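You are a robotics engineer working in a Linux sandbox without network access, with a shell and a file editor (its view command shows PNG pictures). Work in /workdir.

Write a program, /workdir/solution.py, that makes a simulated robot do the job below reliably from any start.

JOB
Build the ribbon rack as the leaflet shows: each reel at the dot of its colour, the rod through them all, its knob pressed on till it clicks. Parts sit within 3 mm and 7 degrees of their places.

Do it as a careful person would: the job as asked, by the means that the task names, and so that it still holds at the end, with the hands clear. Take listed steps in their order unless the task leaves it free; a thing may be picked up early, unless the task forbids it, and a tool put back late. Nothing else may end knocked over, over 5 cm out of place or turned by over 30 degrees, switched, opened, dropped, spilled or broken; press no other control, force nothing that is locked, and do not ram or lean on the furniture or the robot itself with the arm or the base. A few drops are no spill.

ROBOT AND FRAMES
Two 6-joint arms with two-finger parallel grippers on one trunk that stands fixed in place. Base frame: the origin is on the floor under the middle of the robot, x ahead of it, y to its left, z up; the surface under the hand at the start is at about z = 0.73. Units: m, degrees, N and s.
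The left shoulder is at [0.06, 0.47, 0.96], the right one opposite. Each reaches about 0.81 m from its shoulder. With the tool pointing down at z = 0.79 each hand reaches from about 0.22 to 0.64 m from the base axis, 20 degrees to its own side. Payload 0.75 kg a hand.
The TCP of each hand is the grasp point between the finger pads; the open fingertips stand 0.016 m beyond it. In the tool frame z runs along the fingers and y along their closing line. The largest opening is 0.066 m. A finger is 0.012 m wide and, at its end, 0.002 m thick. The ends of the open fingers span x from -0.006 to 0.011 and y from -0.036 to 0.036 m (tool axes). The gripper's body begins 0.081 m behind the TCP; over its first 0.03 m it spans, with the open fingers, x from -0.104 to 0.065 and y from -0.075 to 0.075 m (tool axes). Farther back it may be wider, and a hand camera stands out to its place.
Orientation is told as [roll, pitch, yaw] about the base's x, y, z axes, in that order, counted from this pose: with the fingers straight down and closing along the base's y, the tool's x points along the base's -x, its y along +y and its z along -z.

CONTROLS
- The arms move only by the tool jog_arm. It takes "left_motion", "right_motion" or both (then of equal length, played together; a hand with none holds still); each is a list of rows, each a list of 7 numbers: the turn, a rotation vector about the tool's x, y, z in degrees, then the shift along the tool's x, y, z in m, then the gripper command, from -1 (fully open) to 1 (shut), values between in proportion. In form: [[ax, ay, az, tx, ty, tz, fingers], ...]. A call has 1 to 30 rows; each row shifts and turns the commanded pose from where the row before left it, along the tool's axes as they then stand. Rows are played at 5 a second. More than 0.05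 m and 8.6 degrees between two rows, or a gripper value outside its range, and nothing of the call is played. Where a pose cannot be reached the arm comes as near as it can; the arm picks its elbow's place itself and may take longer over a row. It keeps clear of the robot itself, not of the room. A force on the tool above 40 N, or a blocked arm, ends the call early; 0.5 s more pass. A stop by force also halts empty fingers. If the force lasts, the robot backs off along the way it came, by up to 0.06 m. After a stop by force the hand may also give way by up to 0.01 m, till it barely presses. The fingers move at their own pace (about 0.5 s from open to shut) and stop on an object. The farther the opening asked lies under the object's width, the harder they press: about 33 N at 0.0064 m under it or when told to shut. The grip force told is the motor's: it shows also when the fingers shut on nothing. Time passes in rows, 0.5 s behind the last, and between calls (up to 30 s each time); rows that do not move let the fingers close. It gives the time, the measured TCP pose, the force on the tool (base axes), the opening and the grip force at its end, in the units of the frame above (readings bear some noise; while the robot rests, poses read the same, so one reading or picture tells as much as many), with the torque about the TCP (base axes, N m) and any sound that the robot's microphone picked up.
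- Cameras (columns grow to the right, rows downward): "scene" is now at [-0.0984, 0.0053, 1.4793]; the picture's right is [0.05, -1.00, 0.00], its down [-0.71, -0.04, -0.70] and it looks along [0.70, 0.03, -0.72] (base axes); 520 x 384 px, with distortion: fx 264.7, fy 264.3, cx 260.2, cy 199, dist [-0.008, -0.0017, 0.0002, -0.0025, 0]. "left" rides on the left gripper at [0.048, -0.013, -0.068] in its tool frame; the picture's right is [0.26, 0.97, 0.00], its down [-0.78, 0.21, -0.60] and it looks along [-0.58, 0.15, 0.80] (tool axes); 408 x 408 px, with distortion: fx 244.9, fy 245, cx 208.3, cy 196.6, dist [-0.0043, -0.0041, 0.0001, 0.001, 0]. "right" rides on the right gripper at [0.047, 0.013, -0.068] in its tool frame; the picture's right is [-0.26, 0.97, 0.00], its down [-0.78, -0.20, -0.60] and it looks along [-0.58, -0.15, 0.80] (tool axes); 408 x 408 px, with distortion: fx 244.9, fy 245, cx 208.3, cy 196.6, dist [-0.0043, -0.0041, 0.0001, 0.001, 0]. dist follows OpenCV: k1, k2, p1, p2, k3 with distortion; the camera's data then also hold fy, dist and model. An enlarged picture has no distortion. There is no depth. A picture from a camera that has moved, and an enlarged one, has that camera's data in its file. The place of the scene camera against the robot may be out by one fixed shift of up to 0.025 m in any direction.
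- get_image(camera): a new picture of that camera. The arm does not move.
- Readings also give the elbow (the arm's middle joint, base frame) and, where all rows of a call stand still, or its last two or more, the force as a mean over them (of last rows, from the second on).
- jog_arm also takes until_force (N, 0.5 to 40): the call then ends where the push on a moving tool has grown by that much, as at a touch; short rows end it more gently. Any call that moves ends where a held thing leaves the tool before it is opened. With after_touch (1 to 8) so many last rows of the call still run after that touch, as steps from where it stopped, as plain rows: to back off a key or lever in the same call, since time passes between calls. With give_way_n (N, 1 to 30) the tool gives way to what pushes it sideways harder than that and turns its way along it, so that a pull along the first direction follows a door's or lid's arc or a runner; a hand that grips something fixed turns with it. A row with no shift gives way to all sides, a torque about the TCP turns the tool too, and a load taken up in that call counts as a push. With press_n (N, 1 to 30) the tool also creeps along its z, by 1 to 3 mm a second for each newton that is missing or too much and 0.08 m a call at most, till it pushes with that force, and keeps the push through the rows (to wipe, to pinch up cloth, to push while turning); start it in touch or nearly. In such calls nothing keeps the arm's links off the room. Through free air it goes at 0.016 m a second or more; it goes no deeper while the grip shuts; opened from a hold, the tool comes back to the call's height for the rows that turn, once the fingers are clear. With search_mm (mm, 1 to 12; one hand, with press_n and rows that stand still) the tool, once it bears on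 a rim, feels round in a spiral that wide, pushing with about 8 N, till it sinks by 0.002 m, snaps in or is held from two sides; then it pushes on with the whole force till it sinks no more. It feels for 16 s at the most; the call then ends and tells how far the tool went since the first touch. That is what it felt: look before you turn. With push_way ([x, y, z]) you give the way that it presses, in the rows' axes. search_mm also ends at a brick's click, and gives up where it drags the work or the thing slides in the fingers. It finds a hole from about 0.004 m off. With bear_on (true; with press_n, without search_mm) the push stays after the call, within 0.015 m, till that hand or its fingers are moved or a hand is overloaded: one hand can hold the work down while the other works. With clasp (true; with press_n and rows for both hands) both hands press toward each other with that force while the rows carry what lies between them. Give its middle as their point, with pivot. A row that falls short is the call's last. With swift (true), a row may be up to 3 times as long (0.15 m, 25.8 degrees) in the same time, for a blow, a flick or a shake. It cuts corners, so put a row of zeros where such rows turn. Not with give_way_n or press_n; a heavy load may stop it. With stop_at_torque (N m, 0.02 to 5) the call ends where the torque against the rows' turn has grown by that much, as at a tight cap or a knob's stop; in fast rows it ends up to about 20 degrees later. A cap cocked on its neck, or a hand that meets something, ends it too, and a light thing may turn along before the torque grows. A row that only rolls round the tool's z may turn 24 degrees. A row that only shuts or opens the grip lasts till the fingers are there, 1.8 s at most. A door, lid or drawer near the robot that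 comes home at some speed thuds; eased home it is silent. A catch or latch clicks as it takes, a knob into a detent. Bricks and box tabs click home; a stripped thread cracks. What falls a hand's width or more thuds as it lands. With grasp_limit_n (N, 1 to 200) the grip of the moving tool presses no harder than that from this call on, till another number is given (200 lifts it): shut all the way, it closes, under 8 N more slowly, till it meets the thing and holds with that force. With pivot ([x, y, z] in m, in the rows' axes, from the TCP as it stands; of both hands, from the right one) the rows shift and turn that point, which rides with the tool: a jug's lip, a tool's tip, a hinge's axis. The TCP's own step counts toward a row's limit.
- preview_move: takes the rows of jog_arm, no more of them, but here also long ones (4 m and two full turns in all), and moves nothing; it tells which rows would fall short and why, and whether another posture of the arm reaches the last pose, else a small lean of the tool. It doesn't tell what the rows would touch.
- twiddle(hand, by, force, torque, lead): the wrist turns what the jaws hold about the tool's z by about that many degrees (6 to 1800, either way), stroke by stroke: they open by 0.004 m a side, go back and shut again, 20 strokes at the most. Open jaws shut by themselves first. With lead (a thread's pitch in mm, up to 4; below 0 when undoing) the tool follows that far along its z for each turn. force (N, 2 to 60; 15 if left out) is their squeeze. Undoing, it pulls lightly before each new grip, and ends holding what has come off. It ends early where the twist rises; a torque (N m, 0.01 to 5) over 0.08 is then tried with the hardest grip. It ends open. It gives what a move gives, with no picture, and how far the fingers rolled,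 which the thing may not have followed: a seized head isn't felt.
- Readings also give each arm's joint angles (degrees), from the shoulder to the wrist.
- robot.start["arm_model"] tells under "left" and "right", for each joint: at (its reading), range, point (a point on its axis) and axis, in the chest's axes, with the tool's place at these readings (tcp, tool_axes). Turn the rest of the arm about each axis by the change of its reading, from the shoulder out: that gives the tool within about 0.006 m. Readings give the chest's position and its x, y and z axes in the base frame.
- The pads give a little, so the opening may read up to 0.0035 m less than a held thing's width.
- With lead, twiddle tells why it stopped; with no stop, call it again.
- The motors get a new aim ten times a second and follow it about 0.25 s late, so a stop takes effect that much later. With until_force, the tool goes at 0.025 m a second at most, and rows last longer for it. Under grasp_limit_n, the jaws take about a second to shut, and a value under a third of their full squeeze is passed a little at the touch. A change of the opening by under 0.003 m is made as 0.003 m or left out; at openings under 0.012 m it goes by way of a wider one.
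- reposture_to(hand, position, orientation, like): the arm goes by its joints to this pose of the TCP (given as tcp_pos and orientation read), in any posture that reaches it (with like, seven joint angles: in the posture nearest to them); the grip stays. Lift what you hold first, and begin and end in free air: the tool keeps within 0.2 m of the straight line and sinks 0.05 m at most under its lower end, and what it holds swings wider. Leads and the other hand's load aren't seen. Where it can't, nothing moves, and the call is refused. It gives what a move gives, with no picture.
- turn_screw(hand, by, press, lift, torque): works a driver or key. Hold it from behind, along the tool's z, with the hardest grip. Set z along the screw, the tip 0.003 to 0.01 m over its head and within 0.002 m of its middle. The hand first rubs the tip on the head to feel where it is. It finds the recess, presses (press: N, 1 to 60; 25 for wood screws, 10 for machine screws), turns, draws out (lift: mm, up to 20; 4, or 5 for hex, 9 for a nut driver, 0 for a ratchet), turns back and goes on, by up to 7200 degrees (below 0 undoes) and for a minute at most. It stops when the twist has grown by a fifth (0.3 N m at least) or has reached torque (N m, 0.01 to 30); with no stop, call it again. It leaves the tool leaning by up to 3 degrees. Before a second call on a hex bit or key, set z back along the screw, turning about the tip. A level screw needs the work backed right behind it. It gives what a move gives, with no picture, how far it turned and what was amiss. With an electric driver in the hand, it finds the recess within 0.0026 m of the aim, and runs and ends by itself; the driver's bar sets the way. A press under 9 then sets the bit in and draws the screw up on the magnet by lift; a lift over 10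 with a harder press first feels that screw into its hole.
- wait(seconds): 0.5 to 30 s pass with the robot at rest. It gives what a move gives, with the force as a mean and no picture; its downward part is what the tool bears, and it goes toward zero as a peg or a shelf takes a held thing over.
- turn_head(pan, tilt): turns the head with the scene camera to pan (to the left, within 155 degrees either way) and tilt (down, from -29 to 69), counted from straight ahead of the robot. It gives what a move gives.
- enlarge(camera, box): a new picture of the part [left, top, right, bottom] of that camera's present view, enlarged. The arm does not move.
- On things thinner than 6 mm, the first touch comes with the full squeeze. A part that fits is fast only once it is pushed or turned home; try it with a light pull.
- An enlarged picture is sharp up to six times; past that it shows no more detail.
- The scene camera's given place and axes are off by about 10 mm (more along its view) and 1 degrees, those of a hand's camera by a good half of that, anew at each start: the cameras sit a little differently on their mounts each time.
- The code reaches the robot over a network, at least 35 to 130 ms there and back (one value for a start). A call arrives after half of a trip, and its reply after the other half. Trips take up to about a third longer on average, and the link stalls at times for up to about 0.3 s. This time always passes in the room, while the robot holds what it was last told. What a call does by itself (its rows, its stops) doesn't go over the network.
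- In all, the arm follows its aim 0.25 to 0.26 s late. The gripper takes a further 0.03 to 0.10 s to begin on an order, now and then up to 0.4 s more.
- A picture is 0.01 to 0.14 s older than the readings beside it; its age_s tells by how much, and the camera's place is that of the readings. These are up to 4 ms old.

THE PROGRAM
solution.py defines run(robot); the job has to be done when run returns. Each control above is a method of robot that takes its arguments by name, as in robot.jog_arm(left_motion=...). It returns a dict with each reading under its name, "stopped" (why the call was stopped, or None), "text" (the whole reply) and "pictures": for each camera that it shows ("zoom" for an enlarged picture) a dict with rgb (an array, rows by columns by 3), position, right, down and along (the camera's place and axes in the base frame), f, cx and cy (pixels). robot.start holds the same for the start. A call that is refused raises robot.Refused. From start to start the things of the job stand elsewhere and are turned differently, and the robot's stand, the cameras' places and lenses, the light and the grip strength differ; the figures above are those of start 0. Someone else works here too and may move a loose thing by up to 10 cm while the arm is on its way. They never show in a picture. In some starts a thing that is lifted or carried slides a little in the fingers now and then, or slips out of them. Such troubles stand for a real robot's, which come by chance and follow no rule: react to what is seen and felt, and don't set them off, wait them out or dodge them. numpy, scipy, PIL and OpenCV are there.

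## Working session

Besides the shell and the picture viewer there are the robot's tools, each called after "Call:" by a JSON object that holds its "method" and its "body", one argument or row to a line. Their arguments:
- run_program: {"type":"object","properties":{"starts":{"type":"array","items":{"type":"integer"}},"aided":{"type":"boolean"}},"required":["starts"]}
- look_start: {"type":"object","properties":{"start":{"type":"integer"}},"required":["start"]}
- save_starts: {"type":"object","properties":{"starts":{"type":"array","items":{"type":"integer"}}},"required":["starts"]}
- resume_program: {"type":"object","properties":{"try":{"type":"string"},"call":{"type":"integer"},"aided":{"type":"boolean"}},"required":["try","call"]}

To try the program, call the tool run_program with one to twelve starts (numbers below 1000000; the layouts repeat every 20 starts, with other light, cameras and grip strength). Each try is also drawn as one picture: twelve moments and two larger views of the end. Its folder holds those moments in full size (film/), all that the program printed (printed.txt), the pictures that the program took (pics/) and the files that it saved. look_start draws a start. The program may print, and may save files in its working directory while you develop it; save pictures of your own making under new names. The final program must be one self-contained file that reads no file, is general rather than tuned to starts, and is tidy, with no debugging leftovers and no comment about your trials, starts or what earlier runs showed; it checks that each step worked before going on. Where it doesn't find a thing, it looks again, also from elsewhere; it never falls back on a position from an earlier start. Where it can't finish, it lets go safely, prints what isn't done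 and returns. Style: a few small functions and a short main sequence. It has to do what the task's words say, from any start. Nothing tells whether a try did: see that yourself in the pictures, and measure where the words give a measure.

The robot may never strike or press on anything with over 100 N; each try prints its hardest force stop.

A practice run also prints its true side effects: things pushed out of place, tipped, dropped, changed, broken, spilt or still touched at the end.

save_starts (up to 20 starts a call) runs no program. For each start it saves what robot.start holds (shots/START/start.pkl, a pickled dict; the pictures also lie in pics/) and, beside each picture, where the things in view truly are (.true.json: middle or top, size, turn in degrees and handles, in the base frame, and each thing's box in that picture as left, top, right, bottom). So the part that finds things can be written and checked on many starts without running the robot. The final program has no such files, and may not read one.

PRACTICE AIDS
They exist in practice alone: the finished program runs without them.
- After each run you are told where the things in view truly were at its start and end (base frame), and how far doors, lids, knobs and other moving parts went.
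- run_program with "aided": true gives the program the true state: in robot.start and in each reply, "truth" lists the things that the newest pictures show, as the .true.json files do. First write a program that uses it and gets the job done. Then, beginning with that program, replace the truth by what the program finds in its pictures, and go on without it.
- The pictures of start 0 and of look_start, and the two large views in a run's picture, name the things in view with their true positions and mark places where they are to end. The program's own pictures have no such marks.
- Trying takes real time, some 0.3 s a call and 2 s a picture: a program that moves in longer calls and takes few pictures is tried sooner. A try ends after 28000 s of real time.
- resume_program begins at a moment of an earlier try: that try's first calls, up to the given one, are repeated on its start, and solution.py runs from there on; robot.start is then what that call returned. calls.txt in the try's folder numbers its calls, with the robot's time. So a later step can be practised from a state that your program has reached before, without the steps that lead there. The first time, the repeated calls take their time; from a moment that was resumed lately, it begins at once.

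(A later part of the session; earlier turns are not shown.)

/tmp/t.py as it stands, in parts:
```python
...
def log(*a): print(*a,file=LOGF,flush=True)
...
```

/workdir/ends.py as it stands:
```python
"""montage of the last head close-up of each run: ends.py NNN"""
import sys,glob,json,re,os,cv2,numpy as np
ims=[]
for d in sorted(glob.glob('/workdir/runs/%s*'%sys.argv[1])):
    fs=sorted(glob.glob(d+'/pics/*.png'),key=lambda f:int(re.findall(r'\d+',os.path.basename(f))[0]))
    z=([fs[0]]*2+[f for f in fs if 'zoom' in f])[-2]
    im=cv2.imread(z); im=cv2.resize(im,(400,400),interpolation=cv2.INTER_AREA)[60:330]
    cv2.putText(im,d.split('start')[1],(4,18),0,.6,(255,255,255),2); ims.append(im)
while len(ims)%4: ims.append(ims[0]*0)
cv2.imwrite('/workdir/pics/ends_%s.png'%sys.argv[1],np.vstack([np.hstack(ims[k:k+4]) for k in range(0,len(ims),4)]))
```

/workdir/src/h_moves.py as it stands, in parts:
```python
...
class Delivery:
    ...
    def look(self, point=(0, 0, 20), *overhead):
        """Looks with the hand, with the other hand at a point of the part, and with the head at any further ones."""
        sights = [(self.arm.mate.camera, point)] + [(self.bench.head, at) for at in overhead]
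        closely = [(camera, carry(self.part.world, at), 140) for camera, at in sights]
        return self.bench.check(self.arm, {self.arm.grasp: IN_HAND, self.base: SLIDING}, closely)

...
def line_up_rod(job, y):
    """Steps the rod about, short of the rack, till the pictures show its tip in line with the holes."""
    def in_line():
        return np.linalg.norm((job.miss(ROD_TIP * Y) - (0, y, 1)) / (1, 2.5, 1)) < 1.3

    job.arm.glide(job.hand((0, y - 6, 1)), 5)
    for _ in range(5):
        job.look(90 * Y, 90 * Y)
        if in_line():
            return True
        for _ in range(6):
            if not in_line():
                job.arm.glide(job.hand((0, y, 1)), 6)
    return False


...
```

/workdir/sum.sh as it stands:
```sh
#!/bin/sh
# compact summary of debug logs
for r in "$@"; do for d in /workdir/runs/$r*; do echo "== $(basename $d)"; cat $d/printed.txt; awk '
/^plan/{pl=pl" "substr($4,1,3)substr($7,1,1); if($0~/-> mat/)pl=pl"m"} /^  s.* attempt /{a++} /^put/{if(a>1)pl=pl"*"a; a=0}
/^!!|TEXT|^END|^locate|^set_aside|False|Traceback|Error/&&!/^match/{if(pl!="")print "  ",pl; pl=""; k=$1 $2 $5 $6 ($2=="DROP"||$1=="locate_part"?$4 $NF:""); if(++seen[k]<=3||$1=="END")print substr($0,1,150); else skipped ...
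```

Call:
{"method": "run_program", "body": {
  "starts": [244,245,246,247,248,249,250,251,252,253,258,261]
}}

```text
start 244: the program ran to its end; ended at 1166 s after 853 calls; force stops 0; side effects: none; picture: runs/058_start244/film.png
truly, at the start (base frame, m): ribbon rack base middle [0.443, 0.024, 0.759], turned -99.0 degrees; rack end middle [0.31, -0.247, 0.766], turned -90.0 degrees; rack end middle [0.309, -0.337, 0.766], turned -90.0 degrees; rack divider middle [0.475, -0.198, 0.766], turned -90.0 degrees; rack divider middle [0.475, -0.246, 0.766], turned -90.0 degrees; rack divider middle [0.475, -0.294, 0.766], turned -90.0 degrees; rack divider middle [0.474, -0.342, 0.766], turned -90.0 degrees; rack divider middle [0.474, -0.39, 0.766], turned -90.0 degrees; ribbon reel middle [0.342, 0.308, 0.767], turned 0.0 degrees; ribbon reel middle [0.467, 0.232, 0.767], turned 0.0 degrees; ribbon reel middle [0.343, 0.383, 0.767], turned 0.0 degrees; ribbon reel middle [0.468, 0.382, 0.767], turned 0.0 degrees; ribbon reel middle [0.342, 0.233, 0.767], turned 0.0 degrees; ribbon reel middle [0.467, 0.307, 0.767], turned 0.0 degrees; reel rod middle [0.33, 0.002, 0.755], turned 180.0 degrees; guide rail middle [0.283, 0.003, 0.75], turned -90.0 degrees
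truly, at the end (base frame, m): ribbon rack base middle [0.433, 0.016, 0.759], turned -92.0 degrees; rack end middle [0.437, 0.118, 0.786], turned 88.0 degrees; rack end middle [0.429, -0.086, 0.786], turned 88.0 degrees; rack divider middle [0.436, 0.084, 0.786], turned -93.0 degrees; rack divider middle [0.434, 0.05, 0.786], turned -93.0 degrees; rack divider middle [0.433, 0.017, 0.786], turned -93.0 degrees; rack divider middle [0.431, -0.018, 0.786], turned -93.0 degrees; rack divider middle [0.43, -0.052, 0.786], turned -92.0 degrees; ribbon reel middle [0.437, 0.102, 0.799], turned 178.0 degrees; ribbon reel middle [0.435, 0.067, 0.799], turned -3.0 degrees; ribbon reel middle [0.433, 0.032, 0.799], turned 178.0 degrees; ribbon reel middle [0.431, -0.001, 0.799], turned -2.0 degrees; ribbon reel middle [0.432, -0.034, 0.799], turned 178.0 degrees; ribbon reel middle [0.429, -0.069, 0.799], turned -2.0 degrees; reel rod middle [0.432, 0.015, 0.798], turned 178.0 degrees; guide rail middle [0.483, 0.014, 0.787], turned -92.0 degrees

start 245: the program ran to its end; ended at 1191 s after 926 calls; force stops 0; side effects: none; picture: runs/058_start245/film.png
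truly, at the start (base frame, m): ribbon rack base middle [0.524, 0.048, 0.759], turned -94.0 degrees; rack end middle [0.361, -0.269, 0.766], turned -88.0 degrees; rack end middle [0.364, -0.359, 0.766], turned -88.0 degrees; rack divider middle [0.524, -0.213, 0.766], turned -88.0 degrees; rack divider middle [0.525, -0.261, 0.766], turned -88.0 degrees; rack divider middle [0.527, -0.309, 0.766], turned -88.0 degrees; rack divider middle [0.529, -0.357, 0.766], turned -88.0 degrees; rack divider middle [0.531, -0.405, 0.766], turned -88.0 degrees; ribbon reel middle [0.37, 0.287, 0.767], turned 2.0 degrees; ribbon reel middle [0.497, 0.217, 0.767], turned 2.0 degrees; ribbon reel middle [0.367, 0.362, 0.767], turned 2.0 degrees; ribbon reel middle [0.492, 0.367, 0.767], turned 2.0 degrees; ribbon reel middle [0.372, 0.212, 0.767], turned 2.0 degrees; ribbon reel middle [0.495, 0.292, 0.767], turned 2.0 degrees; reel rod middle [0.371, -0.019, 0.755], turned -178.0 degrees; guide rail middle [0.324, -0.02, 0.75], turned -88.0 degrees
truly, at the end (base frame, m): ribbon rack base middle [0.485, 0.005, 0.759], turned -89.0 degrees; rack end middle [0.483, 0.107, 0.786], turned -90.0 degrees; rack end middle [0.487, -0.097, 0.786], turned -90.0 degrees; rack divider middle [0.483, 0.073, 0.786], turned -89.0 degrees; rack divider middle [0.484, 0.039, 0.786], turned -89.0 degrees; rack divider middle [0.485, 0.005, 0.786], turned -89.0 degrees; rack divider middle [0.486, -0.029, 0.786], turned -89.0 degrees; rack divider middle [0.487, -0.063, 0.786], turned -89.0 degrees; ribbon reel middle [0.484, 0.09, 0.799], turned -179.0 degrees; ribbon reel middle [0.484, 0.056, 0.799], turned 1.0 degrees; ribbon reel middle [0.485, 0.023, 0.799], turned -179.0 degrees; ribbon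 reel middle [0.486, -0.013, 0.799], turned 1.0 degrees; ribbon reel middle [0.487, -0.047, 0.799], turned 1.0 degrees; ribbon reel middle [0.488, -0.079, 0.799], turned 1.0 degrees; reel rod middle [0.485, 0.004, 0.798], turned -178.0 degrees; guide rail middle [0.535, 0.005, 0.787], turned -89.0 degrees

start 246: the program ran to its end; ended at 1171 s after 891 calls; force stops 0; side effects: none; picture: runs/058_start246/film.png
truly, at the start (base frame, m): ribbon rack base middle [0.488, -0.016, 0.759], turned -87.0 degrees; rack end middle [0.351, -0.306, 0.766], turned -91.0 degrees; rack end middle [0.349, -0.396, 0.766], turned -91.0 degrees; rack divider middle [0.517, -0.258, 0.766], turned -91.0 degrees; rack divider middle [0.516, -0.306, 0.766], turned -91.0 degrees; rack divider middle [0.515, -0.354, 0.766], turned -91.0 degrees; rack divider middle [0.514, -0.402, 0.766], turned -91.0 degrees; rack divider middle [0.513, -0.45, 0.766], turned -91.0 degrees; ribbon reel middle [0.39, 0.249, 0.767], turned -1.0 degrees; ribbon reel middle [0.513, 0.172, 0.767], turned -1.0 degrees; ribbon reel middle [0.391, 0.324, 0.767], turned -1.0 degrees; ribbon reel middle [0.516, 0.322, 0.767], turned -1.0 degrees; ribbon reel middle [0.388, 0.174, 0.767], turned -1.0 degrees; ribbon reel middle [0.515, 0.247, 0.767], turned -1.0 degrees; reel rod middle [0.374, -0.057, 0.755], turned 179.0 degrees; guide rail middle [0.327, -0.055, 0.75], turned -91.0 degrees
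truly, at the end (base frame, m): ribbon rack base middle [0.479, -0.047, 0.759], turned -90.0 degrees; rack end middle [0.48, 0.055, 0.786], turned 90.0 degrees; rack end middle [0.479, -0.149, 0.786], turned -90.0 degrees; rack divider middle [0.479, 0.021, 0.786], turned -90.0 degrees; rack divider middle [0.479, -0.013, 0.786], turned -90.0 degrees; rack divider middle [0.479, -0.047, 0.786], turned -90.0 degrees; rack divider middle [0.479, -0.081, 0.786], turned -90.0 degrees; rack divider middle [0.479, -0.115, 0.786], turned -90.0 degrees; ribbon reel middle [0.48, 0.038, 0.799], turned -1.0 degrees; ribbon reel middle [0.48, 0.005, 0.799], turned 0.0 degrees; ribbon reel middle [0.478, -0.03, 0.799], turned 0.0 degrees; ribbon reel middle [0.48, -0.066, 0.799], turned 0.0 degrees; ribbon reel middle [0.479, -0.098, 0.799], turned -4.0 degrees; ribbon reel middle [0.478, -0.13, 0.799], turned 0.0 degrees; reel rod middle [0.479, -0.048, 0.798], turned 180.0 degrees; guide rail middle [0.528, -0.047, 0.787], turned -90.0 degrees

start 247: the program ran to its end; ended at 1170 s after 943 calls; force stops 0; side effects: none; picture: runs/058_start247/film.png
truly, at the start (base frame, m): ribbon rack base middle [0.479, -0.061, 0.759], turned -90.0 degrees; rack end middle [0.353, -0.31, 0.766], turned -90.0 degrees; rack end middle [0.353, -0.4, 0.766], turned -90.0 degrees; rack divider middle [0.518, -0.261, 0.766], turned -90.0 degrees; rack divider middle [0.518, -0.309, 0.766], turned -90.0 degrees; rack divider middle [0.518, -0.357, 0.766], turned -90.0 degrees; rack divider middle [0.518, -0.405, 0.766], turned -90.0 degrees; rack divider middle [0.518, -0.453, 0.766], turned -90.0 degrees; ribbon reel middle [0.384, 0.245, 0.767], turned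 0.0 degrees; ribbon reel middle [0.508, 0.169, 0.767], turned 0.0 degrees; ribbon reel middle [0.384, 0.32, 0.767], turned 0.0 degrees; ribbon reel middle [0.509, 0.319, 0.767], turned 0.0 degrees; ribbon reel middle [0.383, 0.17, 0.767], turned 0.0 degrees; ribbon reel middle [0.509, 0.244, 0.767], turned 0.0 degrees; reel rod middle [0.373, -0.061, 0.755], turned 180.0 degrees; guide rail middle [0.326, -0.06, 0.75], turned -90.0 degrees
truly, at the end (base frame, m): ribbon rack base middle [0.479, -0.061, 0.759], turned -90.0 degrees; rack end middle [0.479, 0.041, 0.786], turned -91.0 degrees; rack end middle [0.479, -0.163, 0.786], turned -90.0 degrees; rack divider middle [0.479, 0.007, 0.786], turned -90.0 degrees; rack divider middle [0.479, -0.026, 0.786], turned -90.0 degrees; rack divider middle [0.479, -0.06, 0.786], turned -90.0 degrees; rack divider middle [0.479, -0.094, 0.786], turned -90.0 degrees; rack divider middle [0.479, -0.129, 0.786], turned -90.0 degrees; ribbon reel middle [0.48, 0.024, 0.799], turned 0.0 degrees; ribbon reel middle [0.478, -0.011, 0.799], turned 0.0 degrees; ribbon reel middle [0.478, -0.045, 0.799], turned 0.0 degrees; ribbon reel middle [0.479, -0.079, 0.799], turned 0.0 degrees; ribbon reel middle [0.478, -0.112, 0.799], turned -1.0 degrees; ribbon reel middle [0.478, -0.145, 0.799], turned 0.0 degrees; reel rod middle [0.478, -0.062, 0.798], turned 180.0 degrees; guide rail middle [0.528, -0.061, 0.787], turned -90.0 degrees

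start 248: the program ran to its end; ended at 1268 s after 956 calls; force stops 0; side effects: none; picture: runs/058_start248/film.png
truly, at the start (base frame, m): ribbon rack base middle [0.53, -0.01, 0.759], turned -90.0 degrees; rack end middle [0.405, -0.26, 0.766], turned -90.0 degrees; rack end middle [0.405, -0.35, 0.766], turned -90.0 degrees; rack divider middle [0.57, -0.21, 0.766], turned -90.0 degrees; rack divider middle [0.57, -0.258, 0.766], turned -90.0 degrees; rack divider middle [0.57, -0.306, 0.766], turned -90.0 degrees; rack divider middle [0.57, -0.354, 0.766], turned -90.0 degrees; rack divider middle [0.57, -0.402, 0.766], turned -90.0 degrees; ribbon reel middle [0.434, 0.295, 0.767], turned 0.0 degrees; ribbon reel middle [0.559, 0.22, 0.767], turned 0.0 degrees; ribbon reel middle [0.434, 0.37, 0.767], turned 0.0 degrees; ribbon reel middle [0.559, 0.37, 0.767], turned 0.0 degrees; ribbon reel middle [0.434, 0.22, 0.767], turned 0.0 degrees; ribbon reel middle [0.559, 0.295, 0.767], turned 0.0 degrees; reel rod middle [0.424, -0.011, 0.755], turned -180.0 degrees; guide rail middle [0.377, -0.01, 0.75], turned -90.0 degrees
truly, at the end (base frame, m): ribbon rack base middle [0.529, -0.01, 0.759], turned -90.0 degrees; rack end middle [0.53, 0.092, 0.786], turned -90.0 degrees; rack end middle [0.529, -0.112, 0.786], turned -90.0 degrees; rack divider middle [0.529, 0.058, 0.786], turned -90.0 degrees; rack divider middle [0.529, 0.024, 0.786], turned -90.0 degrees; rack divider middle [0.529, -0.01, 0.786], turned -90.0 degrees; rack divider middle [0.529, -0.044, 0.786], turned -90.0 degrees; rack divider middle [0.53, -0.078, 0.786], turned -90.0 degrees; ribbon reel middle [0.53, 0.076, 0.799], turned 0.0 degrees; ribbon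 reel middle [0.529, 0.043, 0.799], turned 0.0 degrees; ribbon reel middle [0.53, 0.007, 0.799], turned 0.0 degrees; ribbon reel middle [0.53, -0.027, 0.799], turned 0.0 degrees; ribbon reel middle [0.53, -0.06, 0.799], turned 0.0 degrees; ribbon reel middle [0.529, -0.093, 0.799], turned 0.0 degrees; reel rod middle [0.529, -0.011, 0.798], turned -180.0 degrees; guide rail middle [0.58, -0.009, 0.787], turned -90.0 degrees

start 249: the program ran to its end; ended at 1305 s after 990 calls; force stops 0; side effects: none; picture: runs/058_start249/film.png
truly, at the start (base frame, m): ribbon rack base middle [0.542, 0.099, 0.759], turned -74.0 degrees; rack end middle [0.408, -0.196, 0.766], turned -88.0 degrees; rack end middle [0.411, -0.285, 0.766], turned -88.0 degrees; rack divider middle [0.572, -0.141, 0.766], turned -88.0 degrees; rack divider middle [0.573, -0.189, 0.766], turned -88.0 degrees; rack divider middle [0.574, -0.237, 0.766], turned -88.0 degrees; rack divider middle [0.576, -0.285, 0.766], turned -88.0 degrees; rack divider middle [0.577, -0.333, 0.766], turned -88.0 degrees; ribbon reel middle [0.421, 0.36, 0.767], turned 2.0 degrees; ribbon reel middle [0.548, 0.289, 0.767], turned 2.0 degrees; ribbon reel middle [0.419, 0.435, 0.767], turned 2.0 degrees; ribbon reel middle [0.544, 0.439, 0.767], turned 2.0 degrees; ribbon reel middle [0.424, 0.285, 0.767], turned 2.0 degrees; ribbon reel middle [0.546, 0.364, 0.767], turned 2.0 degrees; reel rod middle [0.42, 0.054, 0.755], turned -178.0 degrees; guide rail middle [0.373, 0.054, 0.75], turned -88.0 degrees
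truly, at the end (base frame, m): ribbon rack base middle [0.519, 0.069, 0.759], turned -86.0 degrees; rack end middle [0.512, 0.17, 0.786], turned -86.0 degrees; rack end middle [0.527, -0.033, 0.786], turned 95.0 degrees; rack divider middle [0.514, 0.137, 0.786], turned -86.0 degrees; rack divider middle [0.517, 0.103, 0.786], turned -85.0 degrees; rack divider middle [0.52, 0.069, 0.786], turned -86.0 degrees; rack divider middle [0.522, 0.035, 0.786], turned -86.0 degrees; rack divider middle [0.525, 0.001, 0.786], turned -86.0 degrees; ribbon reel middle [0.513, 0.153, 0.799], turned -175.0 degrees; ribbon reel middle [0.516, 0.12, 0.799], turned 4.0 degrees; ribbon reel middle [0.518, 0.085, 0.799], turned 4.0 degrees; ribbon reel middle [0.521, 0.051, 0.799], turned 4.0 degrees; ribbon reel middle [0.524, 0.017, 0.799], turned 4.0 degrees; ribbon reel middle [0.527, -0.014, 0.799], turned 4.0 degrees; reel rod middle [0.52, 0.068, 0.798], turned -175.0 degrees; guide rail middle [0.57, 0.072, 0.787], turned -86.0 degrees

start 250: the program ran to its end; ended at 1263 s after 958 calls; force stops 0; side effects: none; picture: runs/058_start250/film.png
truly, at the start (base frame, m): ribbon rack base middle [0.479, -0.012, 0.759], turned -89.0 degrees; rack end middle [0.358, -0.264, 0.766], turned -89.0 degrees; rack end middle [0.359, -0.354, 0.766], turned -89.0 degrees; rack divider middle [0.522, -0.212, 0.766], turned -89.0 degrees; rack divider middle [0.523, -0.26, 0.766], turned -89.0 degrees; rack divider middle [0.523, -0.308, 0.766], turned -89.0 degrees; rack divider middle [0.524, -0.356, 0.766], turned -89.0 degrees; rack divider middle [0.525, -0.404, 0.766], turned -89.0 degrees; ribbon reel middle [0.378, 0.291, 0.767], turned 1.0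 degrees; ribbon reel middle [0.504, 0.218, 0.767], turned 1.0 degrees; ribbon reel middle [0.377, 0.366, 0.767], turned 1.0 degrees; ribbon reel middle [0.502, 0.368, 0.767], turned 1.0 degrees; ribbon reel middle [0.379, 0.216, 0.767], turned 1.0 degrees; ribbon reel middle [0.503, 0.293, 0.767], turned 1.0 degrees; reel rod middle [0.373, -0.015, 0.755], turned -179.0 degrees; guide rail middle [0.326, -0.015, 0.75], turned -89.0 degrees
truly, at the end (base frame, m): ribbon rack base middle [0.478, -0.012, 0.759], turned -89.0 degrees; rack end middle [0.477, 0.09, 0.786], turned 91.0 degrees; rack end middle [0.48, -0.114, 0.786], turned 91.0 degrees; rack divider middle [0.477, 0.056, 0.786], turned -89.0 degrees; rack divider middle [0.478, 0.022, 0.786], turned -89.0 degrees; rack divider middle [0.478, -0.012, 0.786], turned -89.0 degrees; rack divider middle [0.479, -0.046, 0.786], turned 91.0 degrees; rack divider middle [0.479, -0.08, 0.786], turned -89.0 degrees; ribbon reel middle [0.477, 0.072, 0.799], turned -179.0 degrees; ribbon reel middle [0.478, 0.037, 0.799], turned 1.0 degrees; ribbon reel middle [0.477, 0.004, 0.799], turned 1.0 degrees; ribbon reel middle [0.48, -0.03, 0.799], turned 1.0 degrees; ribbon reel middle [0.478, -0.065, 0.799], turned 1.0 degrees; ribbon reel middle [0.479, -0.095, 0.799], turned 1.0 degrees; reel rod middle [0.478, -0.014, 0.798], turned -179.0 degrees; guide rail middle [0.527, -0.011, 0.787], turned -89.0 degrees

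start 251: the program ran to its end; ended at 1191 s after 1000 calls; force stops 0; side effects: none; picture: runs/058_start251/film.png
truly, at the start (base frame, m): ribbon rack base middle [0.531, -0.115, 0.759], turned -91.0 degrees; rack end middle [0.4, -0.362, 0.766], turned -91.0 degrees; rack end middle [0.398, -0.452, 0.766], turned -91.0 degrees; rack divider middle [0.566, -0.315, 0.766], turned -91.0 degrees; rack divider middle [0.565, -0.363, 0.766], turned -91.0 degrees; rack divider middle [0.564, -0.411, 0.766], turned -91.0 degrees; rack divider middle [0.563, -0.459, 0.766], turned -91.0 degrees; rack divider middle [0.562, -0.507, 0.766], turned -91.0 degrees; ribbon reel middle [0.442, 0.193, 0.767], turned -1.0 degrees; ribbon reel middle [0.565, 0.115, 0.767], turned -1.0 degrees; ribbon reel middle [0.444, 0.268, 0.767], turned -1.0 degrees; ribbon reel middle [0.569, 0.265, 0.767], turned -1.0 degrees; ribbon reel middle [0.44, 0.118, 0.767], turned -1.0 degrees; ribbon reel middle [0.567, 0.19, 0.767], turned -1.0 degrees; reel rod middle [0.425, -0.113, 0.755], turned 179.0 degrees; guide rail middle [0.378, -0.111, 0.75], turned -91.0 degrees
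truly, at the end (base frame, m): ribbon rack base middle [0.53, -0.115, 0.759], turned -91.0 degrees; rack end middle [0.533, -0.013, 0.786], turned -91.0 degrees; rack end middle [0.528, -0.216, 0.786], turned -91.0 degrees; rack divider middle [0.532, -0.046, 0.786], turned -91.0 degrees; rack divider middle [0.532, -0.08, 0.786], turned -91.0 degrees; rack divider middle [0.531, -0.115, 0.786], turned -91.0 degrees; rack divider middle [0.53, -0.149, 0.786], turned -91.0 degrees; rack divider middle [0.529, -0.183, 0.786], turned -91.0 degrees; ribbon reel middle [0.533, -0.031, 0.799], turned -1.0 degrees; ribbon reel middle [0.532, -0.062, 0.799], turned -1.0 degrees; ribbon reel middle [0.532, -0.097, 0.799], turned -1.0 degrees; ribbon reel middle [0.529, -0.131, 0.799], turned -1.0 degrees; ribbon reel middle [0.53, -0.165, 0.799], turned 179.0 degrees; ribbon reel middle [0.53, -0.199, 0.799], turned 179.0 degrees; reel rod middle [0.531, -0.116, 0.798], turned 179.0 degrees; guide rail middle [0.581, -0.115, 0.787], turned -91.0 degrees

start 252: the program ran to its end; ended at 1302 s after 932 calls; force stops 0; side effects: none; picture: runs/058_start252/film.png
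truly, at the start (base frame, m): ribbon rack base middle [0.504, 0.026, 0.759], turned -103.0 degrees; rack end middle [0.339, -0.226, 0.766], turned -91.0 degrees; rack end middle [0.338, -0.316, 0.766], turned -91.0 degrees; rack divider middle [0.505, -0.179, 0.766], turned -91.0 degrees; rack divider middle [0.505, -0.227, 0.766], turned -91.0 degrees; rack divider middle [0.504, -0.275, 0.766], turned -91.0 degrees; rack divider middle [0.503, -0.323, 0.766], turned -91.0 degrees; rack divider middle [0.502, -0.371, 0.766], turned -91.0 degrees; ribbon reel middle [0.378, 0.329, 0.767], turned -1.0 degrees; ribbon reel middle [0.501, 0.252, 0.767], turned -1.0 degrees; ribbon reel middle [0.379, 0.403, 0.767], turned -1.0 degrees; ribbon reel middle [0.504, 0.401, 0.767], turned -1.0 degrees; ribbon reel middle [0.376, 0.254, 0.767], turned -1.0 degrees; ribbon reel middle [0.503, 0.327, 0.767], turned -1.0 degrees; reel rod middle [0.362, 0.023, 0.755], turned 179.0 degrees; guide rail middle [0.316, 0.024, 0.75], turned -91.0 degrees
truly, at the end (base frame, m): ribbon rack base middle [0.467, 0.03, 0.759], turned -93.0 degrees; rack end middle [0.472, 0.132, 0.786], turned -93.0 degrees; rack end middle [0.462, -0.072, 0.786], turned 87.0 degrees; rack divider middle [0.469, 0.098, 0.786], turned -92.0 degrees; rack divider middle [0.469, 0.064, 0.786], turned -93.0 degrees; rack divider middle [0.467, 0.03, 0.786], turned -93.0 degrees; rack divider middle [0.465, -0.004, 0.786], turned -93.0 degrees; rack divider middle [0.464, -0.037, 0.786], turned -93.0 degrees; ribbon reel middle [0.47, 0.115, 0.799], turned 177.0 degrees; ribbon reel middle [0.468, 0.081, 0.799], turned -3.0 degrees; ribbon reel middle [0.468, 0.047, 0.799], turned 177.0 degrees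; ribbon reel middle [0.467, 0.012, 0.799], turned -3.0 degrees; ribbon reel middle [0.464, -0.021, 0.799], turned -3.0 degrees; ribbon reel middle [0.462, -0.053, 0.799], turned -3.0 degrees; reel rod middle [0.467, 0.028, 0.798], turned 178.0 degrees; guide rail middle [0.517, 0.027, 0.787], turned -92.0 degrees

start 253: the program ran to its end; ended at 1144 s after 949 calls; force stops 0; side effects: none; picture: runs/058_start253/film.png
truly, at the start (base frame, m): ribbon rack base middle [0.525, -0.049, 0.759], turned -89.0 degrees; rack end middle [0.404, -0.301, 0.766], turned -89.0 degrees; rack end middle [0.406, -0.391, 0.766], turned -89.0 degrees; rack divider middle [0.569, -0.248, 0.766], turned -89.0 degrees; rack divider middle [0.569, -0.296, 0.766], turned -89.0 degrees; rack divider middle [0.57, -0.344, 0.766], turned -89.0 degrees; rack divider middle [0.571, -0.392, 0.766], turned -89.0 degrees; rack divider middle [0.572, -0.44, 0.766], turned -89.0 degrees; ribbon reel middle [0.424, 0.255, 0.767], turned 1.0 degrees; ribbon reel middle [0.551, 0.182, 0.767], turned 1.0 degrees; ribbon reel middle [0.423, 0.33, 0.767], turned 1.0 degrees; ribbon reel middle [0.548, 0.332, 0.767], turned 1.0 degrees; ribbon reel middle [0.426, 0.18, 0.767], turned 1.0 degrees; ribbon reel middle [0.549, 0.257, 0.767], turned 1.0 degrees; reel rod middle [0.419, -0.052, 0.755], turned -179.0 degrees; guide rail middle [0.372, -0.051, 0.75], turned -89.0 degrees
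truly, at the end (base frame, m): ribbon rack base middle [0.526, -0.049, 0.759], turned -89.0 degrees; rack end middle [0.524, 0.053, 0.786], turned -89.0 degrees; rack end middle [0.527, -0.151, 0.786], turned -89.0 degrees; rack divider middle [0.524, 0.019, 0.786], turned -89.0 degrees; rack divider middle [0.525, -0.015, 0.786], turned -89.0 degrees; rack divider middle [0.526, -0.049, 0.786], turned -89.0 degrees; rack divider middle [0.526, -0.083, 0.786], turned -89.0 degrees; rack divider middle [0.527, -0.117, 0.786], turned -89.0 degrees; ribbon reel middle [0.523, 0.036, 0.799], turned 1.0 degrees; ribbon reel middle [0.525, 0.003, 0.799], turned 1.0 degrees; ribbon reel middle [0.526, -0.033, 0.799], turned 1.0 degrees; ribbon reel middle [0.527, -0.065, 0.799], turned 1.0 degrees; ribbon reel middle [0.526, -0.1, 0.799], turned 1.0 degrees; ribbon reel middle [0.526, -0.133, 0.799], turned 1.0 degrees; reel rod middle [0.525, -0.05, 0.798], turned -179.0 degrees; guide rail middle [0.575, -0.048, 0.787], turned -89.0 degrees

start 258: the program ran to its end; ended at 1149 s after 870 calls; force stops 0; side effects: none; picture: runs/058_start258/film.png
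truly, at the start (base frame, m): ribbon rack base middle [0.482, -0.003, 0.759], turned -90.0 degrees; rack end middle [0.357, -0.253, 0.766], turned -90.0 degrees; rack end middle [0.357, -0.343, 0.766], turned -90.0 degrees; rack divider middle [0.522, -0.203, 0.766], turned -90.0 degrees; rack divider middle [0.522, -0.251, 0.766], turned -90.0 degrees; rack divider middle [0.522, -0.299, 0.766], turned -90.0 degrees; rack divider middle [0.522, -0.347, 0.766], turned -90.0 degrees; rack divider middle [0.522, -0.395, 0.766], turned -90.0 degrees; ribbon reel middle [0.387, 0.302, 0.767], turned 0.0 degrees; ribbon reel middle [0.511, 0.227, 0.767], turned 0.0 degrees; ribbon reel middle [0.387, 0.377, 0.767], turned 0.0 degrees; ribbon reel middle [0.512, 0.377, 0.767], turned 0.0 degrees; ribbon reel middle [0.386, 0.227, 0.767], turned 0.0 degrees; ribbon reel middle [0.512, 0.302, 0.767], turned 0.0 degrees; reel rod middle [0.376, -0.004, 0.755], turned 180.0 degrees; guide rail middle [0.329, -0.003, 0.75], turned -90.0 degrees
truly, at the end (base frame, m): ribbon rack base middle [0.482, -0.003, 0.759], turned -90.0 degrees; rack end middle [0.482, 0.099, 0.786], turned 90.0 degrees; rack end middle [0.482, -0.105, 0.786], turned 90.0 degrees; rack divider middle [0.482, 0.065, 0.786], turned -90.0 degrees; rack divider middle [0.482, 0.031, 0.786], turned -90.0 degrees; rack divider middle [0.482, -0.003, 0.786], turned -90.0 degrees; rack divider middle [0.482, -0.037, 0.786], turned -90.0 degrees; rack divider middle [0.482, -0.071, 0.786], turned -90.0 degrees; ribbon reel middle [0.483, 0.081, 0.799], turned 180.0 degrees; ribbon reel middle [0.483, 0.049, 0.799], turned 0.0 degrees; ribbon reel middle [0.481, 0.013, 0.799], turned 0.0 degrees; ribbon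 reel middle [0.483, -0.018, 0.799], turned 0.0 degrees; ribbon reel middle [0.481, -0.054, 0.799], turned 0.0 degrees; ribbon reel middle [0.481, -0.088, 0.799], turned 0.0 degrees; reel rod middle [0.483, -0.005, 0.798], turned -180.0 degrees; guide rail middle [0.533, -0.002, 0.787], turned -90.0 degrees

start 261: the program ran to its end; ended at 1302 s after 960 calls; force stops 0; side effects: none; picture: runs/058_start261/film.png
truly, at the start (base frame, m): ribbon rack base middle [0.501, 0.017, 0.759], turned 76.0 degrees; rack end middle [0.346, -0.265, 0.766], turned -90.0 degrees; rack end middle [0.346, -0.355, 0.766], turned -90.0 degrees; rack divider middle [0.511, -0.214, 0.766], turned -90.0 degrees; rack divider middle [0.511, -0.262, 0.766], turned -90.0 degrees; rack divider middle [0.511, -0.31, 0.766], turned -90.0 degrees; rack divider middle [0.511, -0.358, 0.766], turned -90.0 degrees; rack divider middle [0.511, -0.406, 0.766], turned -90.0 degrees; ribbon reel middle [0.373, 0.291, 0.767], turned 0.0 degrees; ribbon reel middle [0.498, 0.216, 0.767], turned 0.0 degrees; ribbon reel middle [0.372, 0.366, 0.767], turned 0.0 degrees; ribbon reel middle [0.497, 0.366, 0.767], turned 0.0 degrees; ribbon reel middle [0.373, 0.216, 0.767], turned 0.0 degrees; ribbon reel middle [0.498, 0.291, 0.767], turned 0.0 degrees; reel rod middle [0.364, -0.015, 0.755], turned -180.0 degrees; guide rail middle [0.317, -0.015, 0.75], turned -90.0 degrees
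truly, at the end (base frame, m): ribbon rack base middle [0.464, -0.004, 0.759], turned 90.0 degrees; rack end middle [0.464, 0.098, 0.786], turned -90.0 degrees; rack end middle [0.464, -0.106, 0.786], turned -90.0 degrees; rack divider middle [0.464, 0.064, 0.786], turned -90.0 degrees; rack divider middle [0.464, 0.03, 0.786], turned -90.0 degrees; rack divider middle [0.464, -0.004, 0.786], turned -90.0 degrees; rack divider middle [0.464, -0.038, 0.786], turned -89.0 degrees; rack divider middle [0.464, -0.072, 0.786], turned -90.0 degrees; ribbon reel middle [0.463, -0.09, 0.799], turned 0.0 degrees; ribbon reel middle [0.463, -0.056, 0.799], turned 0.0 degrees; ribbon reel middle [0.464, -0.02, 0.799], turned -180.0 degrees; ribbon reel middle [0.464, 0.012, 0.799], turned 0.0 degrees; ribbon reel middle [0.464, 0.046, 0.799], turned 0.0 degrees; ribbon reel middle [0.463, 0.079, 0.799], turned 0.0 degrees; reel rod middle [0.463, -0.002, 0.798], turned 180.0 degrees; guide rail middle [0.514, -0.005, 0.787], turned -90.0 degrees
```

```bash
cd /workdir && ./sum.sh 058 2>&1 | cut -c1-200 | head -70; python3 ends.py 058; python3 - <<'E'
import glob,re,numpy as np
np.set_printoptions(precision=1,suppress=True,linewidth=200)
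for r in sorted(glob.glob('runs/058_start*/log.txt')):
    out=[]
    for l in open(r):
        if ('thread_rod' in l or 'line_up_rod' in l) and 'miss' in l:
            a=np.array([float(x) for x in re.findall(r'-?\d+\.\d',l.split('miss')[1])])
            if 'line_up' in l: out.append('(%.1f,%.1f)'%(a[0]-np.radians(a[5])*122,a[2]+np.radians(a[3])*122-1))
            else: out.append('%.0f'%a[1])
    print(r[5:-8],' '.join(out))
E
```

```text
== 058_start244
    endr endl endr divr divl divr divr divr divr reel reel reel reel reel reel rodr knol
   TEXT 744 heard: snap
    rail rail
END c853 1828s
== 058_start245
    endr endl endr divr divl divr divr divr divr reel reel reel reel reel reel rodr knol
   TEXT 815 heard: snap | stopped in row 5 (right hand): the arm was blocked (hand on something outside); the commanded pose is now the measured one
    rail rair
END c926 1933s
== 058_start246
    endr endl endr divr divr divr divr divr reel reer reel reer reel reel reel reel rodr knol
   TEXT 789 heard: snap
    rair rair
END c891 1914s
== 058_start247
    endr endr divr divr divr divr divr reel reer reel reer reel
   TEXT 469 stopped in row 4 (left hand): the held thing left the tool; the commanded pose is now the measured one
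!! put c469 823s Missing reel
locate_part c482 873s reel mat [ 85.1 386.2  28.0  -1.3 177.6  -0.1] world middle [496.4 334.1 767.0]
    reel reel reel reel
   TEXT 620 stopped in row 4 (left hand): the held thing left the tool; the commanded pose is now the measured one
!! put c620 1158s Missing reel
locate_part c633 1201s reel mat [-39.9 307.4  28.1   3.6 152.3  -0.9] world middle [372.0 254.4 767.1]
    reel rodr knol
   TEXT 831 heard: snap
    rair rair
END c943 1890s
== 058_start248
    endr endl endr divr divl divr divl divr divr divr reel reer reel reel reel reel reel rodr knol
   TEXT 848 heard: snap
    rair rair
END c956 1972s
== 058_start249
    endr endl endr divr divl divr divl divr divl divr divr reel reel reel reel reel reel rodr knol
   TEXT 855 heard: snap
    rail*2 rail
END c990 2037s
== 058_start250
    endr endl endr divr divl divr divr divr
   TEXT 306 stopped in row 4 (right hand): the held thing left the tool; the commanded pose is now the measured one
!! put c306 595s Missing divider
locate_part c319 630s divider mat [ 100.6 -343.9    5.7  -23.5    0.1  178.3] world middle [ 540.1 -365.4  770.8]
    divr divr reel
   TEXT 411 stopped in row 4 (left hand): the held thing left the tool; the commanded pose is now the measured one
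!! put c411 814s Missing reel
locate_part c424 866s reel mat [ 85.1 302.0  28.4  -3.0  60.4   7.7] world middle [523.1 280.3 767.4]
    reel reel reel reel reel reel rodr knol
   TEXT 813 heard: snap
    rair*2 rair
END c958 1995s
== 058_start251
    endr endr divr divr divr divr divr*2 reel reer reer reel reer reel reer reel reel rodr knol*2
   TEXT 892 heard: snap | stopped in row 5 (left hand): the arm was blocked (hand on something outside); the commanded pose is now the measured one
    rair rair
END c1000 1998s
== 058_start252
    endr endl endr divr divl divr divl divr divr divr reel reel reel reel reel reel rodr knol
   TEXT 824 heard: snap | stopped in row 5 (left hand): the arm was blocked (hand on something outside); the commanded pose is now the measured one
    rail rail
END c932 1990s
== 058_start253
    endr endl endr divr divr divr divr divr reel reer reel reer reel reel reel reel rodr knol
   TEXT 835 heard: snap | stopped in row 5 (right hand): the arm was blocked (hand on something outside); the commanded pose is now the measured one
    rair rair
END c949 1871s
== 058_start258
    endr endl endr divr divl divr divr divr divr reel reel reel reel reel reel rodr knol
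   TEXT 767 heard: snap
    rair rail
058_start244 (-1.5,1.7) (1.0,-0.8) -217 -181 -145 -109 -71 -35 0
058_start245 (-1.9,4.5) (0.0,0.5) -218 -181 -147 -106 -71 -36 0
058_start246 (-0.8,1.7) (1.2,0.6) (-0.3,-0.3) -217 -180 -145 -108 -72 -36 1
058_start247 (-1.9,-1.5) (-0.8,-0.7) -218 -180 -145 -108 -71 -35 1
058_start248 (-3.1,2.5) (0.9,-0.9) (-0.8,0.3) -218 -182 -146 -107 -72 -37 2
058_start249 (0.3,2.7) (0.2,1.3) (-1.1,-2.3) (0.5,0.2) -217 -181 -145 -109 -73 -35 1
058_start250 (-1.4,4.4) (-1.1,0.5) (1.2,0.4) -217 -180 -143 -108 -71 -36 2
058_start251 (-0.8,-0.4) (-0.8,0.8) -218 -180 -145 -107 -73 -35 1
058_start252 (-0.3,2.2) (1.7,-0.6) (-0.4,0.4) -217 -180 -146 -108 -74 -36 0
058_start253 (-0.9,1.5) (0.8,-0.2) -218 -182 -145 -109 -73 -35 1
058_start258 (2.7,3.5) (-1.1,1.4) (1.3,0.5) (1.0,-0.1) -219 -181 -144 -110 -72 -35 1
058_start261 (-1.2,2.9) (0.4,4.7) (-0.3,-0.1) -218 -182 -146 -109 -72 -36 1
```

View /workdir/pics/ends_058.png

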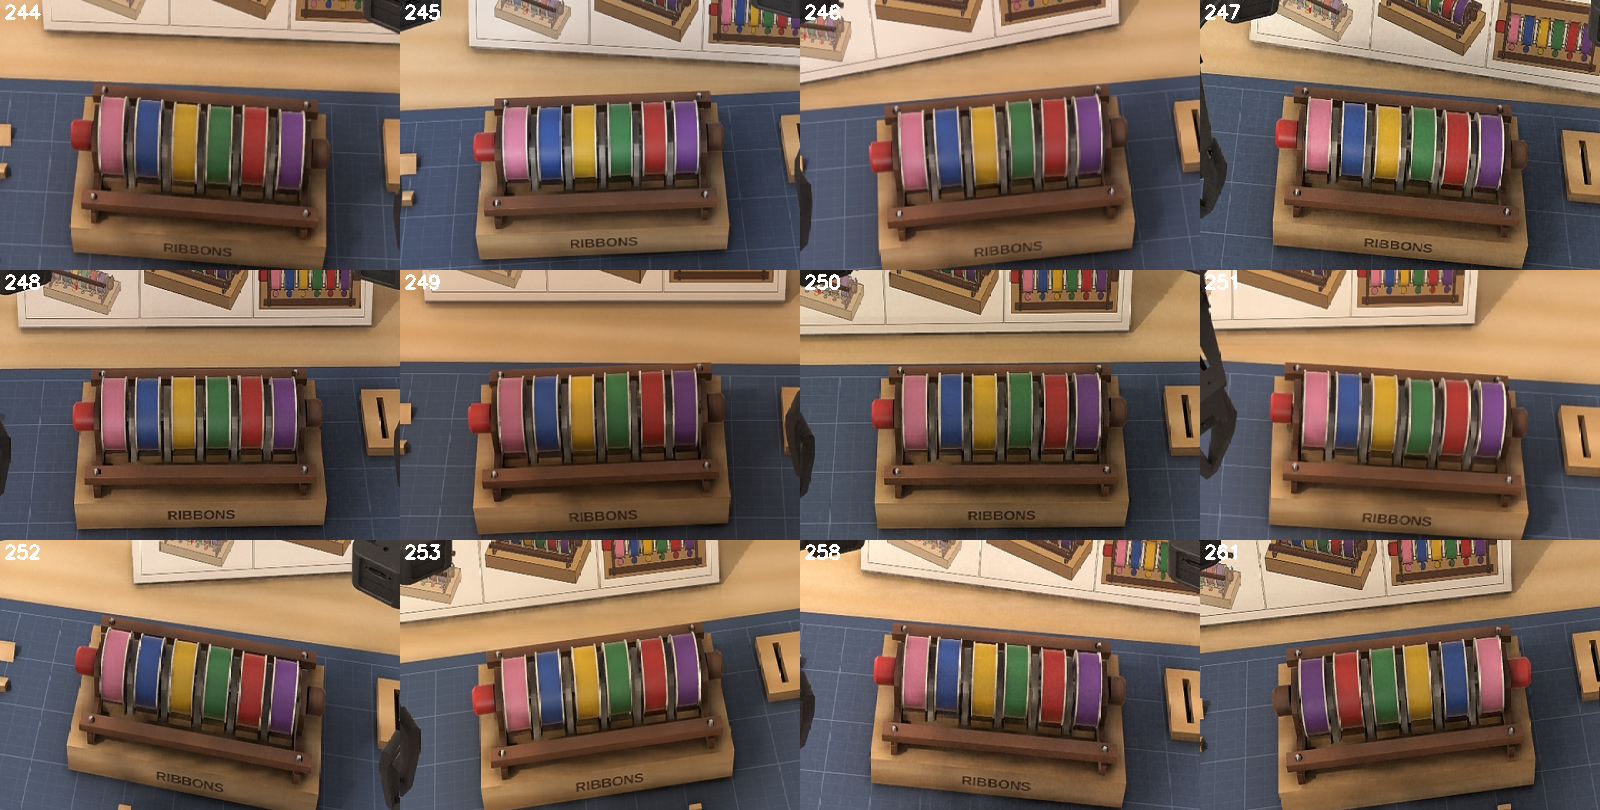

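```bash
cd /workdir && sed -i 's/    for _ in range(5):\n        job.look(90/X/' src/h_moves.py && python3 - <<'E'
p='src/h_moves.py'; s=open(p).read()
s=s.replace("    for _ in range(5):\n        job.look(90 * Y, 90 * Y)","    for _ in range(8):\n        job.look(90 * Y, 90 * Y)")
open(p,'w').write(s)
E
grep -h '^!!' runs/0[45]*/log.txt | sed -E 's/ c[0-9]+ [0-9]+s//' | sort | uniq -c | sort -rn; echo; grep -H '^!! grasp' runs/0[345]*/log.txt | grep -v start238 | cut -c1-120 | tail -30; echo; grep -H '^locate_part' runs/0[45]*/log.txt | sed -E 's/runs.//; s/.log.txt:locate_part c[0-9]+ [0-9]+s//' | cut -c1-130
```

```text
      7 !! grasp Missing base
      6 !! put Missing divider
      6 !! put Missing base
      6 !! grasp Missing rail
      5 !! locate_part Stuck the rail was not found
      4 !! put Missing reel
      4 !! put Missing rail
      4 !! put Missing end
      4 !! plan Stuck no hand can bring the knob to its place
      4 !! plan Stuck no hand can bring the divider to its place
      4 !! locate_part Stuck the divider was not found
      2 !! put Missing knob
      2 !! draw_base Missing base
      1 !! work Stuck the rail was not found
      1 !! work Stuck the divider was not found
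      1 !! work Stuck no hand can bring the knob to its place
      1 !! work Stuck no hand can bring the divider to its place
      1 !! put Stuck the reel would not go into its place
      1 !! put Stuck the knob would not go into its place
      1 !! press_home Stuck the knob would not click

runs/038_start52/log.txt:!! grasp c98 140s Missing base
runs/038_start52/log.txt:!! grasp c118 168s Missing base
runs/038_start52/log.txt:!! grasp c138 196s Missing base
runs/038_start52/log.txt:!! grasp c158 226s Missing base
runs/038_start52/log.txt:!! grasp c181 256s Missing base
runs/038_start52/log.txt:!! grasp c203 286s Missing base
runs/038_start52/log.txt:!! grasp c223 314s Missing base
runs/038_start52/log.txt:!! grasp c247 344s Missing base
runs/038_start52/log.txt:!! grasp c267 372s Missing base
runs/038_start52/log.txt:!! grasp c287 400s Missing base
runs/038_start52/log.txt:!! grasp c309 430s Missing base
runs/038_start52/log.txt:!! grasp c328 459s Missing base
runs/038_start52/log.txt:!! grasp c348 487s Missing base
runs/038_start52/log.txt:!! grasp c368 518s Missing base
runs/038_start52/log.txt:!! grasp c388 547s Missing base
runs/038_start52/log.txt:!! grasp c408 576s Missing base
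runs/038_start52/log.txt:!! grasp c429 606s Missing base
runs/038_start52/log.txt:!! grasp c449 637s Missing base
runs/038_start52/log.txt:!! grasp c469 668s Missing base
runs/038_start52/log.txt:!! grasp c491 700s Missing base
runs/038_start52/log.txt:!! grasp c512 729s Missing base
runs/038_start52/log.txt:!! grasp c532 760s Missing base
runs/046_start121/log.txt:!! grasp c41 60s Missing base
runs/055_start215/log.txt:!! grasp c41 96s Missing base
runs/055_start304/log.txt:!! grasp c825 1741s Missing rail
runs/055_start304/log.txt:!! grasp c874 1828s Missing rail
runs/055_start304/log.txt:!! grasp c926 1902s Missing rail
runs/055_start304/log.txt:!! grasp c975 1968s Missing rail
runs/055_start304/log.txt:!! grasp c1027 2033s Missing rail
runs/055_start304/log.txt:!! grasp c1079 2103s Missing rail

040_start51 reel mat [-73.9 166.4  28.1 125.3 125.4  -4.7] world middle [411.8  52.7 767.1]
040_start75 rail mat [-141.0   -0.1   10.7   -0.4    0.1 -179.7] world middle [325.5 -52.0 749.7]
046_start45 rail mat [-96.0  -1.8   8.7  -0.5  -0.3  -0.3] world middle [317.1  -9.6 747.7]
046_start54 rail mat [-141.1   -4.0   10.6   -0.0   -0.6    0.5] world middle [285.9 -83.3 749.6]
046_start58 knob mat [ 55.8 141.6  11.1  13.2  -0.3 179.3] world middle [498.7 144.6 750.1]
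050_start205 end mat [  40.0 -204.1    0.1    0.0    0.0  175.6] world middle [ 472.7 -225.3  766.1]
050_start205 divider mat [ 113.0 -266.3    9.8   -0.1    0.4  177.6] world middle [ 547.0 -285.6  775.8]
050_start208 knob mat [-53.6 144.8  11.1  84.4  36.9  37.5] world middle [415.6 149.3 750.1]
050_start210 end mat [ -46.8 -321.3   14.8  -90.6   27.3  -10.3] world middle [ 401.1 -308.7  751.8]
050_start211 end mat [   5.9 -266.3    0.1   -0.3    0.1   -0.4] world middle [ 470.0 -368.7  766.1]
055_start304 rail mat [-141.7    0.1   10.7    0.0   -0.4   -0.0] world middle [269.2  14.4 749.7]
055_start304 rail mat [-141.8    0.1   10.8    0.0   -0.1    0.0] world middle [269.1  14.5 749.8]
055_start304 rail mat [-141.8    0.1   10.9   -0.5   -0.1  180.0] world middle [269.1  14.5 749.9]
055_start304 rail mat [-141.8    0.2   10.8   -0.0 -179.9   -0.0] world middle [269.1  14.5 749.8]
055_start304 rail mat [-141.8    0.2   10.9    0.0    0.0   -0.0] world middle [269.1  14.5 749.9]
055_start304 rail mat [-141.7    0.1   10.8    0.0  179.9    0.0] world middle [269.2  14.4 749.8]
056_start222 divider mat [ 101.2 -152.5   22.0  126.6   -1.5  127.1] world middle [ 546.8 -152.5  761.1]
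056_start226 reel mat [ 44.5 271.4  28.0 160.4  -0.6  81.3] world middle [465.6 214.7 767.0]
056_start230 divider mat [ 125.1 -168.0    2.4    5.2  -75.2 -155.3] world middle [ 547.9 -164.8  758.1]
057_start238 rod mat [  17.1 -179.1    8.4   -3.9 -134.2    1.2] world middle [ 451.4 -175.7  747.4]
057_start238 knob mat [ 24.2 345.6  11.1  40.2 101.6 102.1] world middle [455.7 349.0 750.1]
057_start238 knob mat [ 25.6 345.1  11.1  87.0  26.5  27.2] world middle [457.0 348.6 750.1]
057_start238 knob mat [ 25.4 343.3  11.1  58.9  82.5  83.0] world middle [456.8 346.8 750.1]
057_start238 knob mat [-103.9  274.1   11.1   79.7  -50.2  -50.0] world middle [327.9 276.9 750.0]
057_start238 knob mat [-104.2  274.6   11.1   63.3  -78.0  -78.0] world middle [327.6 277.4 750.0]
057_start241 end mat [  46.0 -133.8    1.2  -23.3    0.1   -0.2] world middle [ 472.6 -162.1  765.0]
057_start241 divider mat [  96.2 -344.1    0.3   -0.0   -0.7   -0.8] world middle [ 522.1 -383.1  766.3]
058_start247 reel mat [ 85.1 386.2  28.0  -1.3 177.6  -0.1] world middle [496.4 334.1 767.0]
058_start247 reel mat [-39.9 307.4  28.1   3.6 152.3  -0.9] world middle [372.0 254.4 767.1]
058_start250 divider mat [ 100.6 -343.9    5.7  -23.5    0.1  178.3] world middle [ 540.1 -365.4  770.8]
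058_start250 reel mat [ 85.1 302.0  28.4  -3.0  60.4   7.7] world middle [523.1 280.3 767.4]
```

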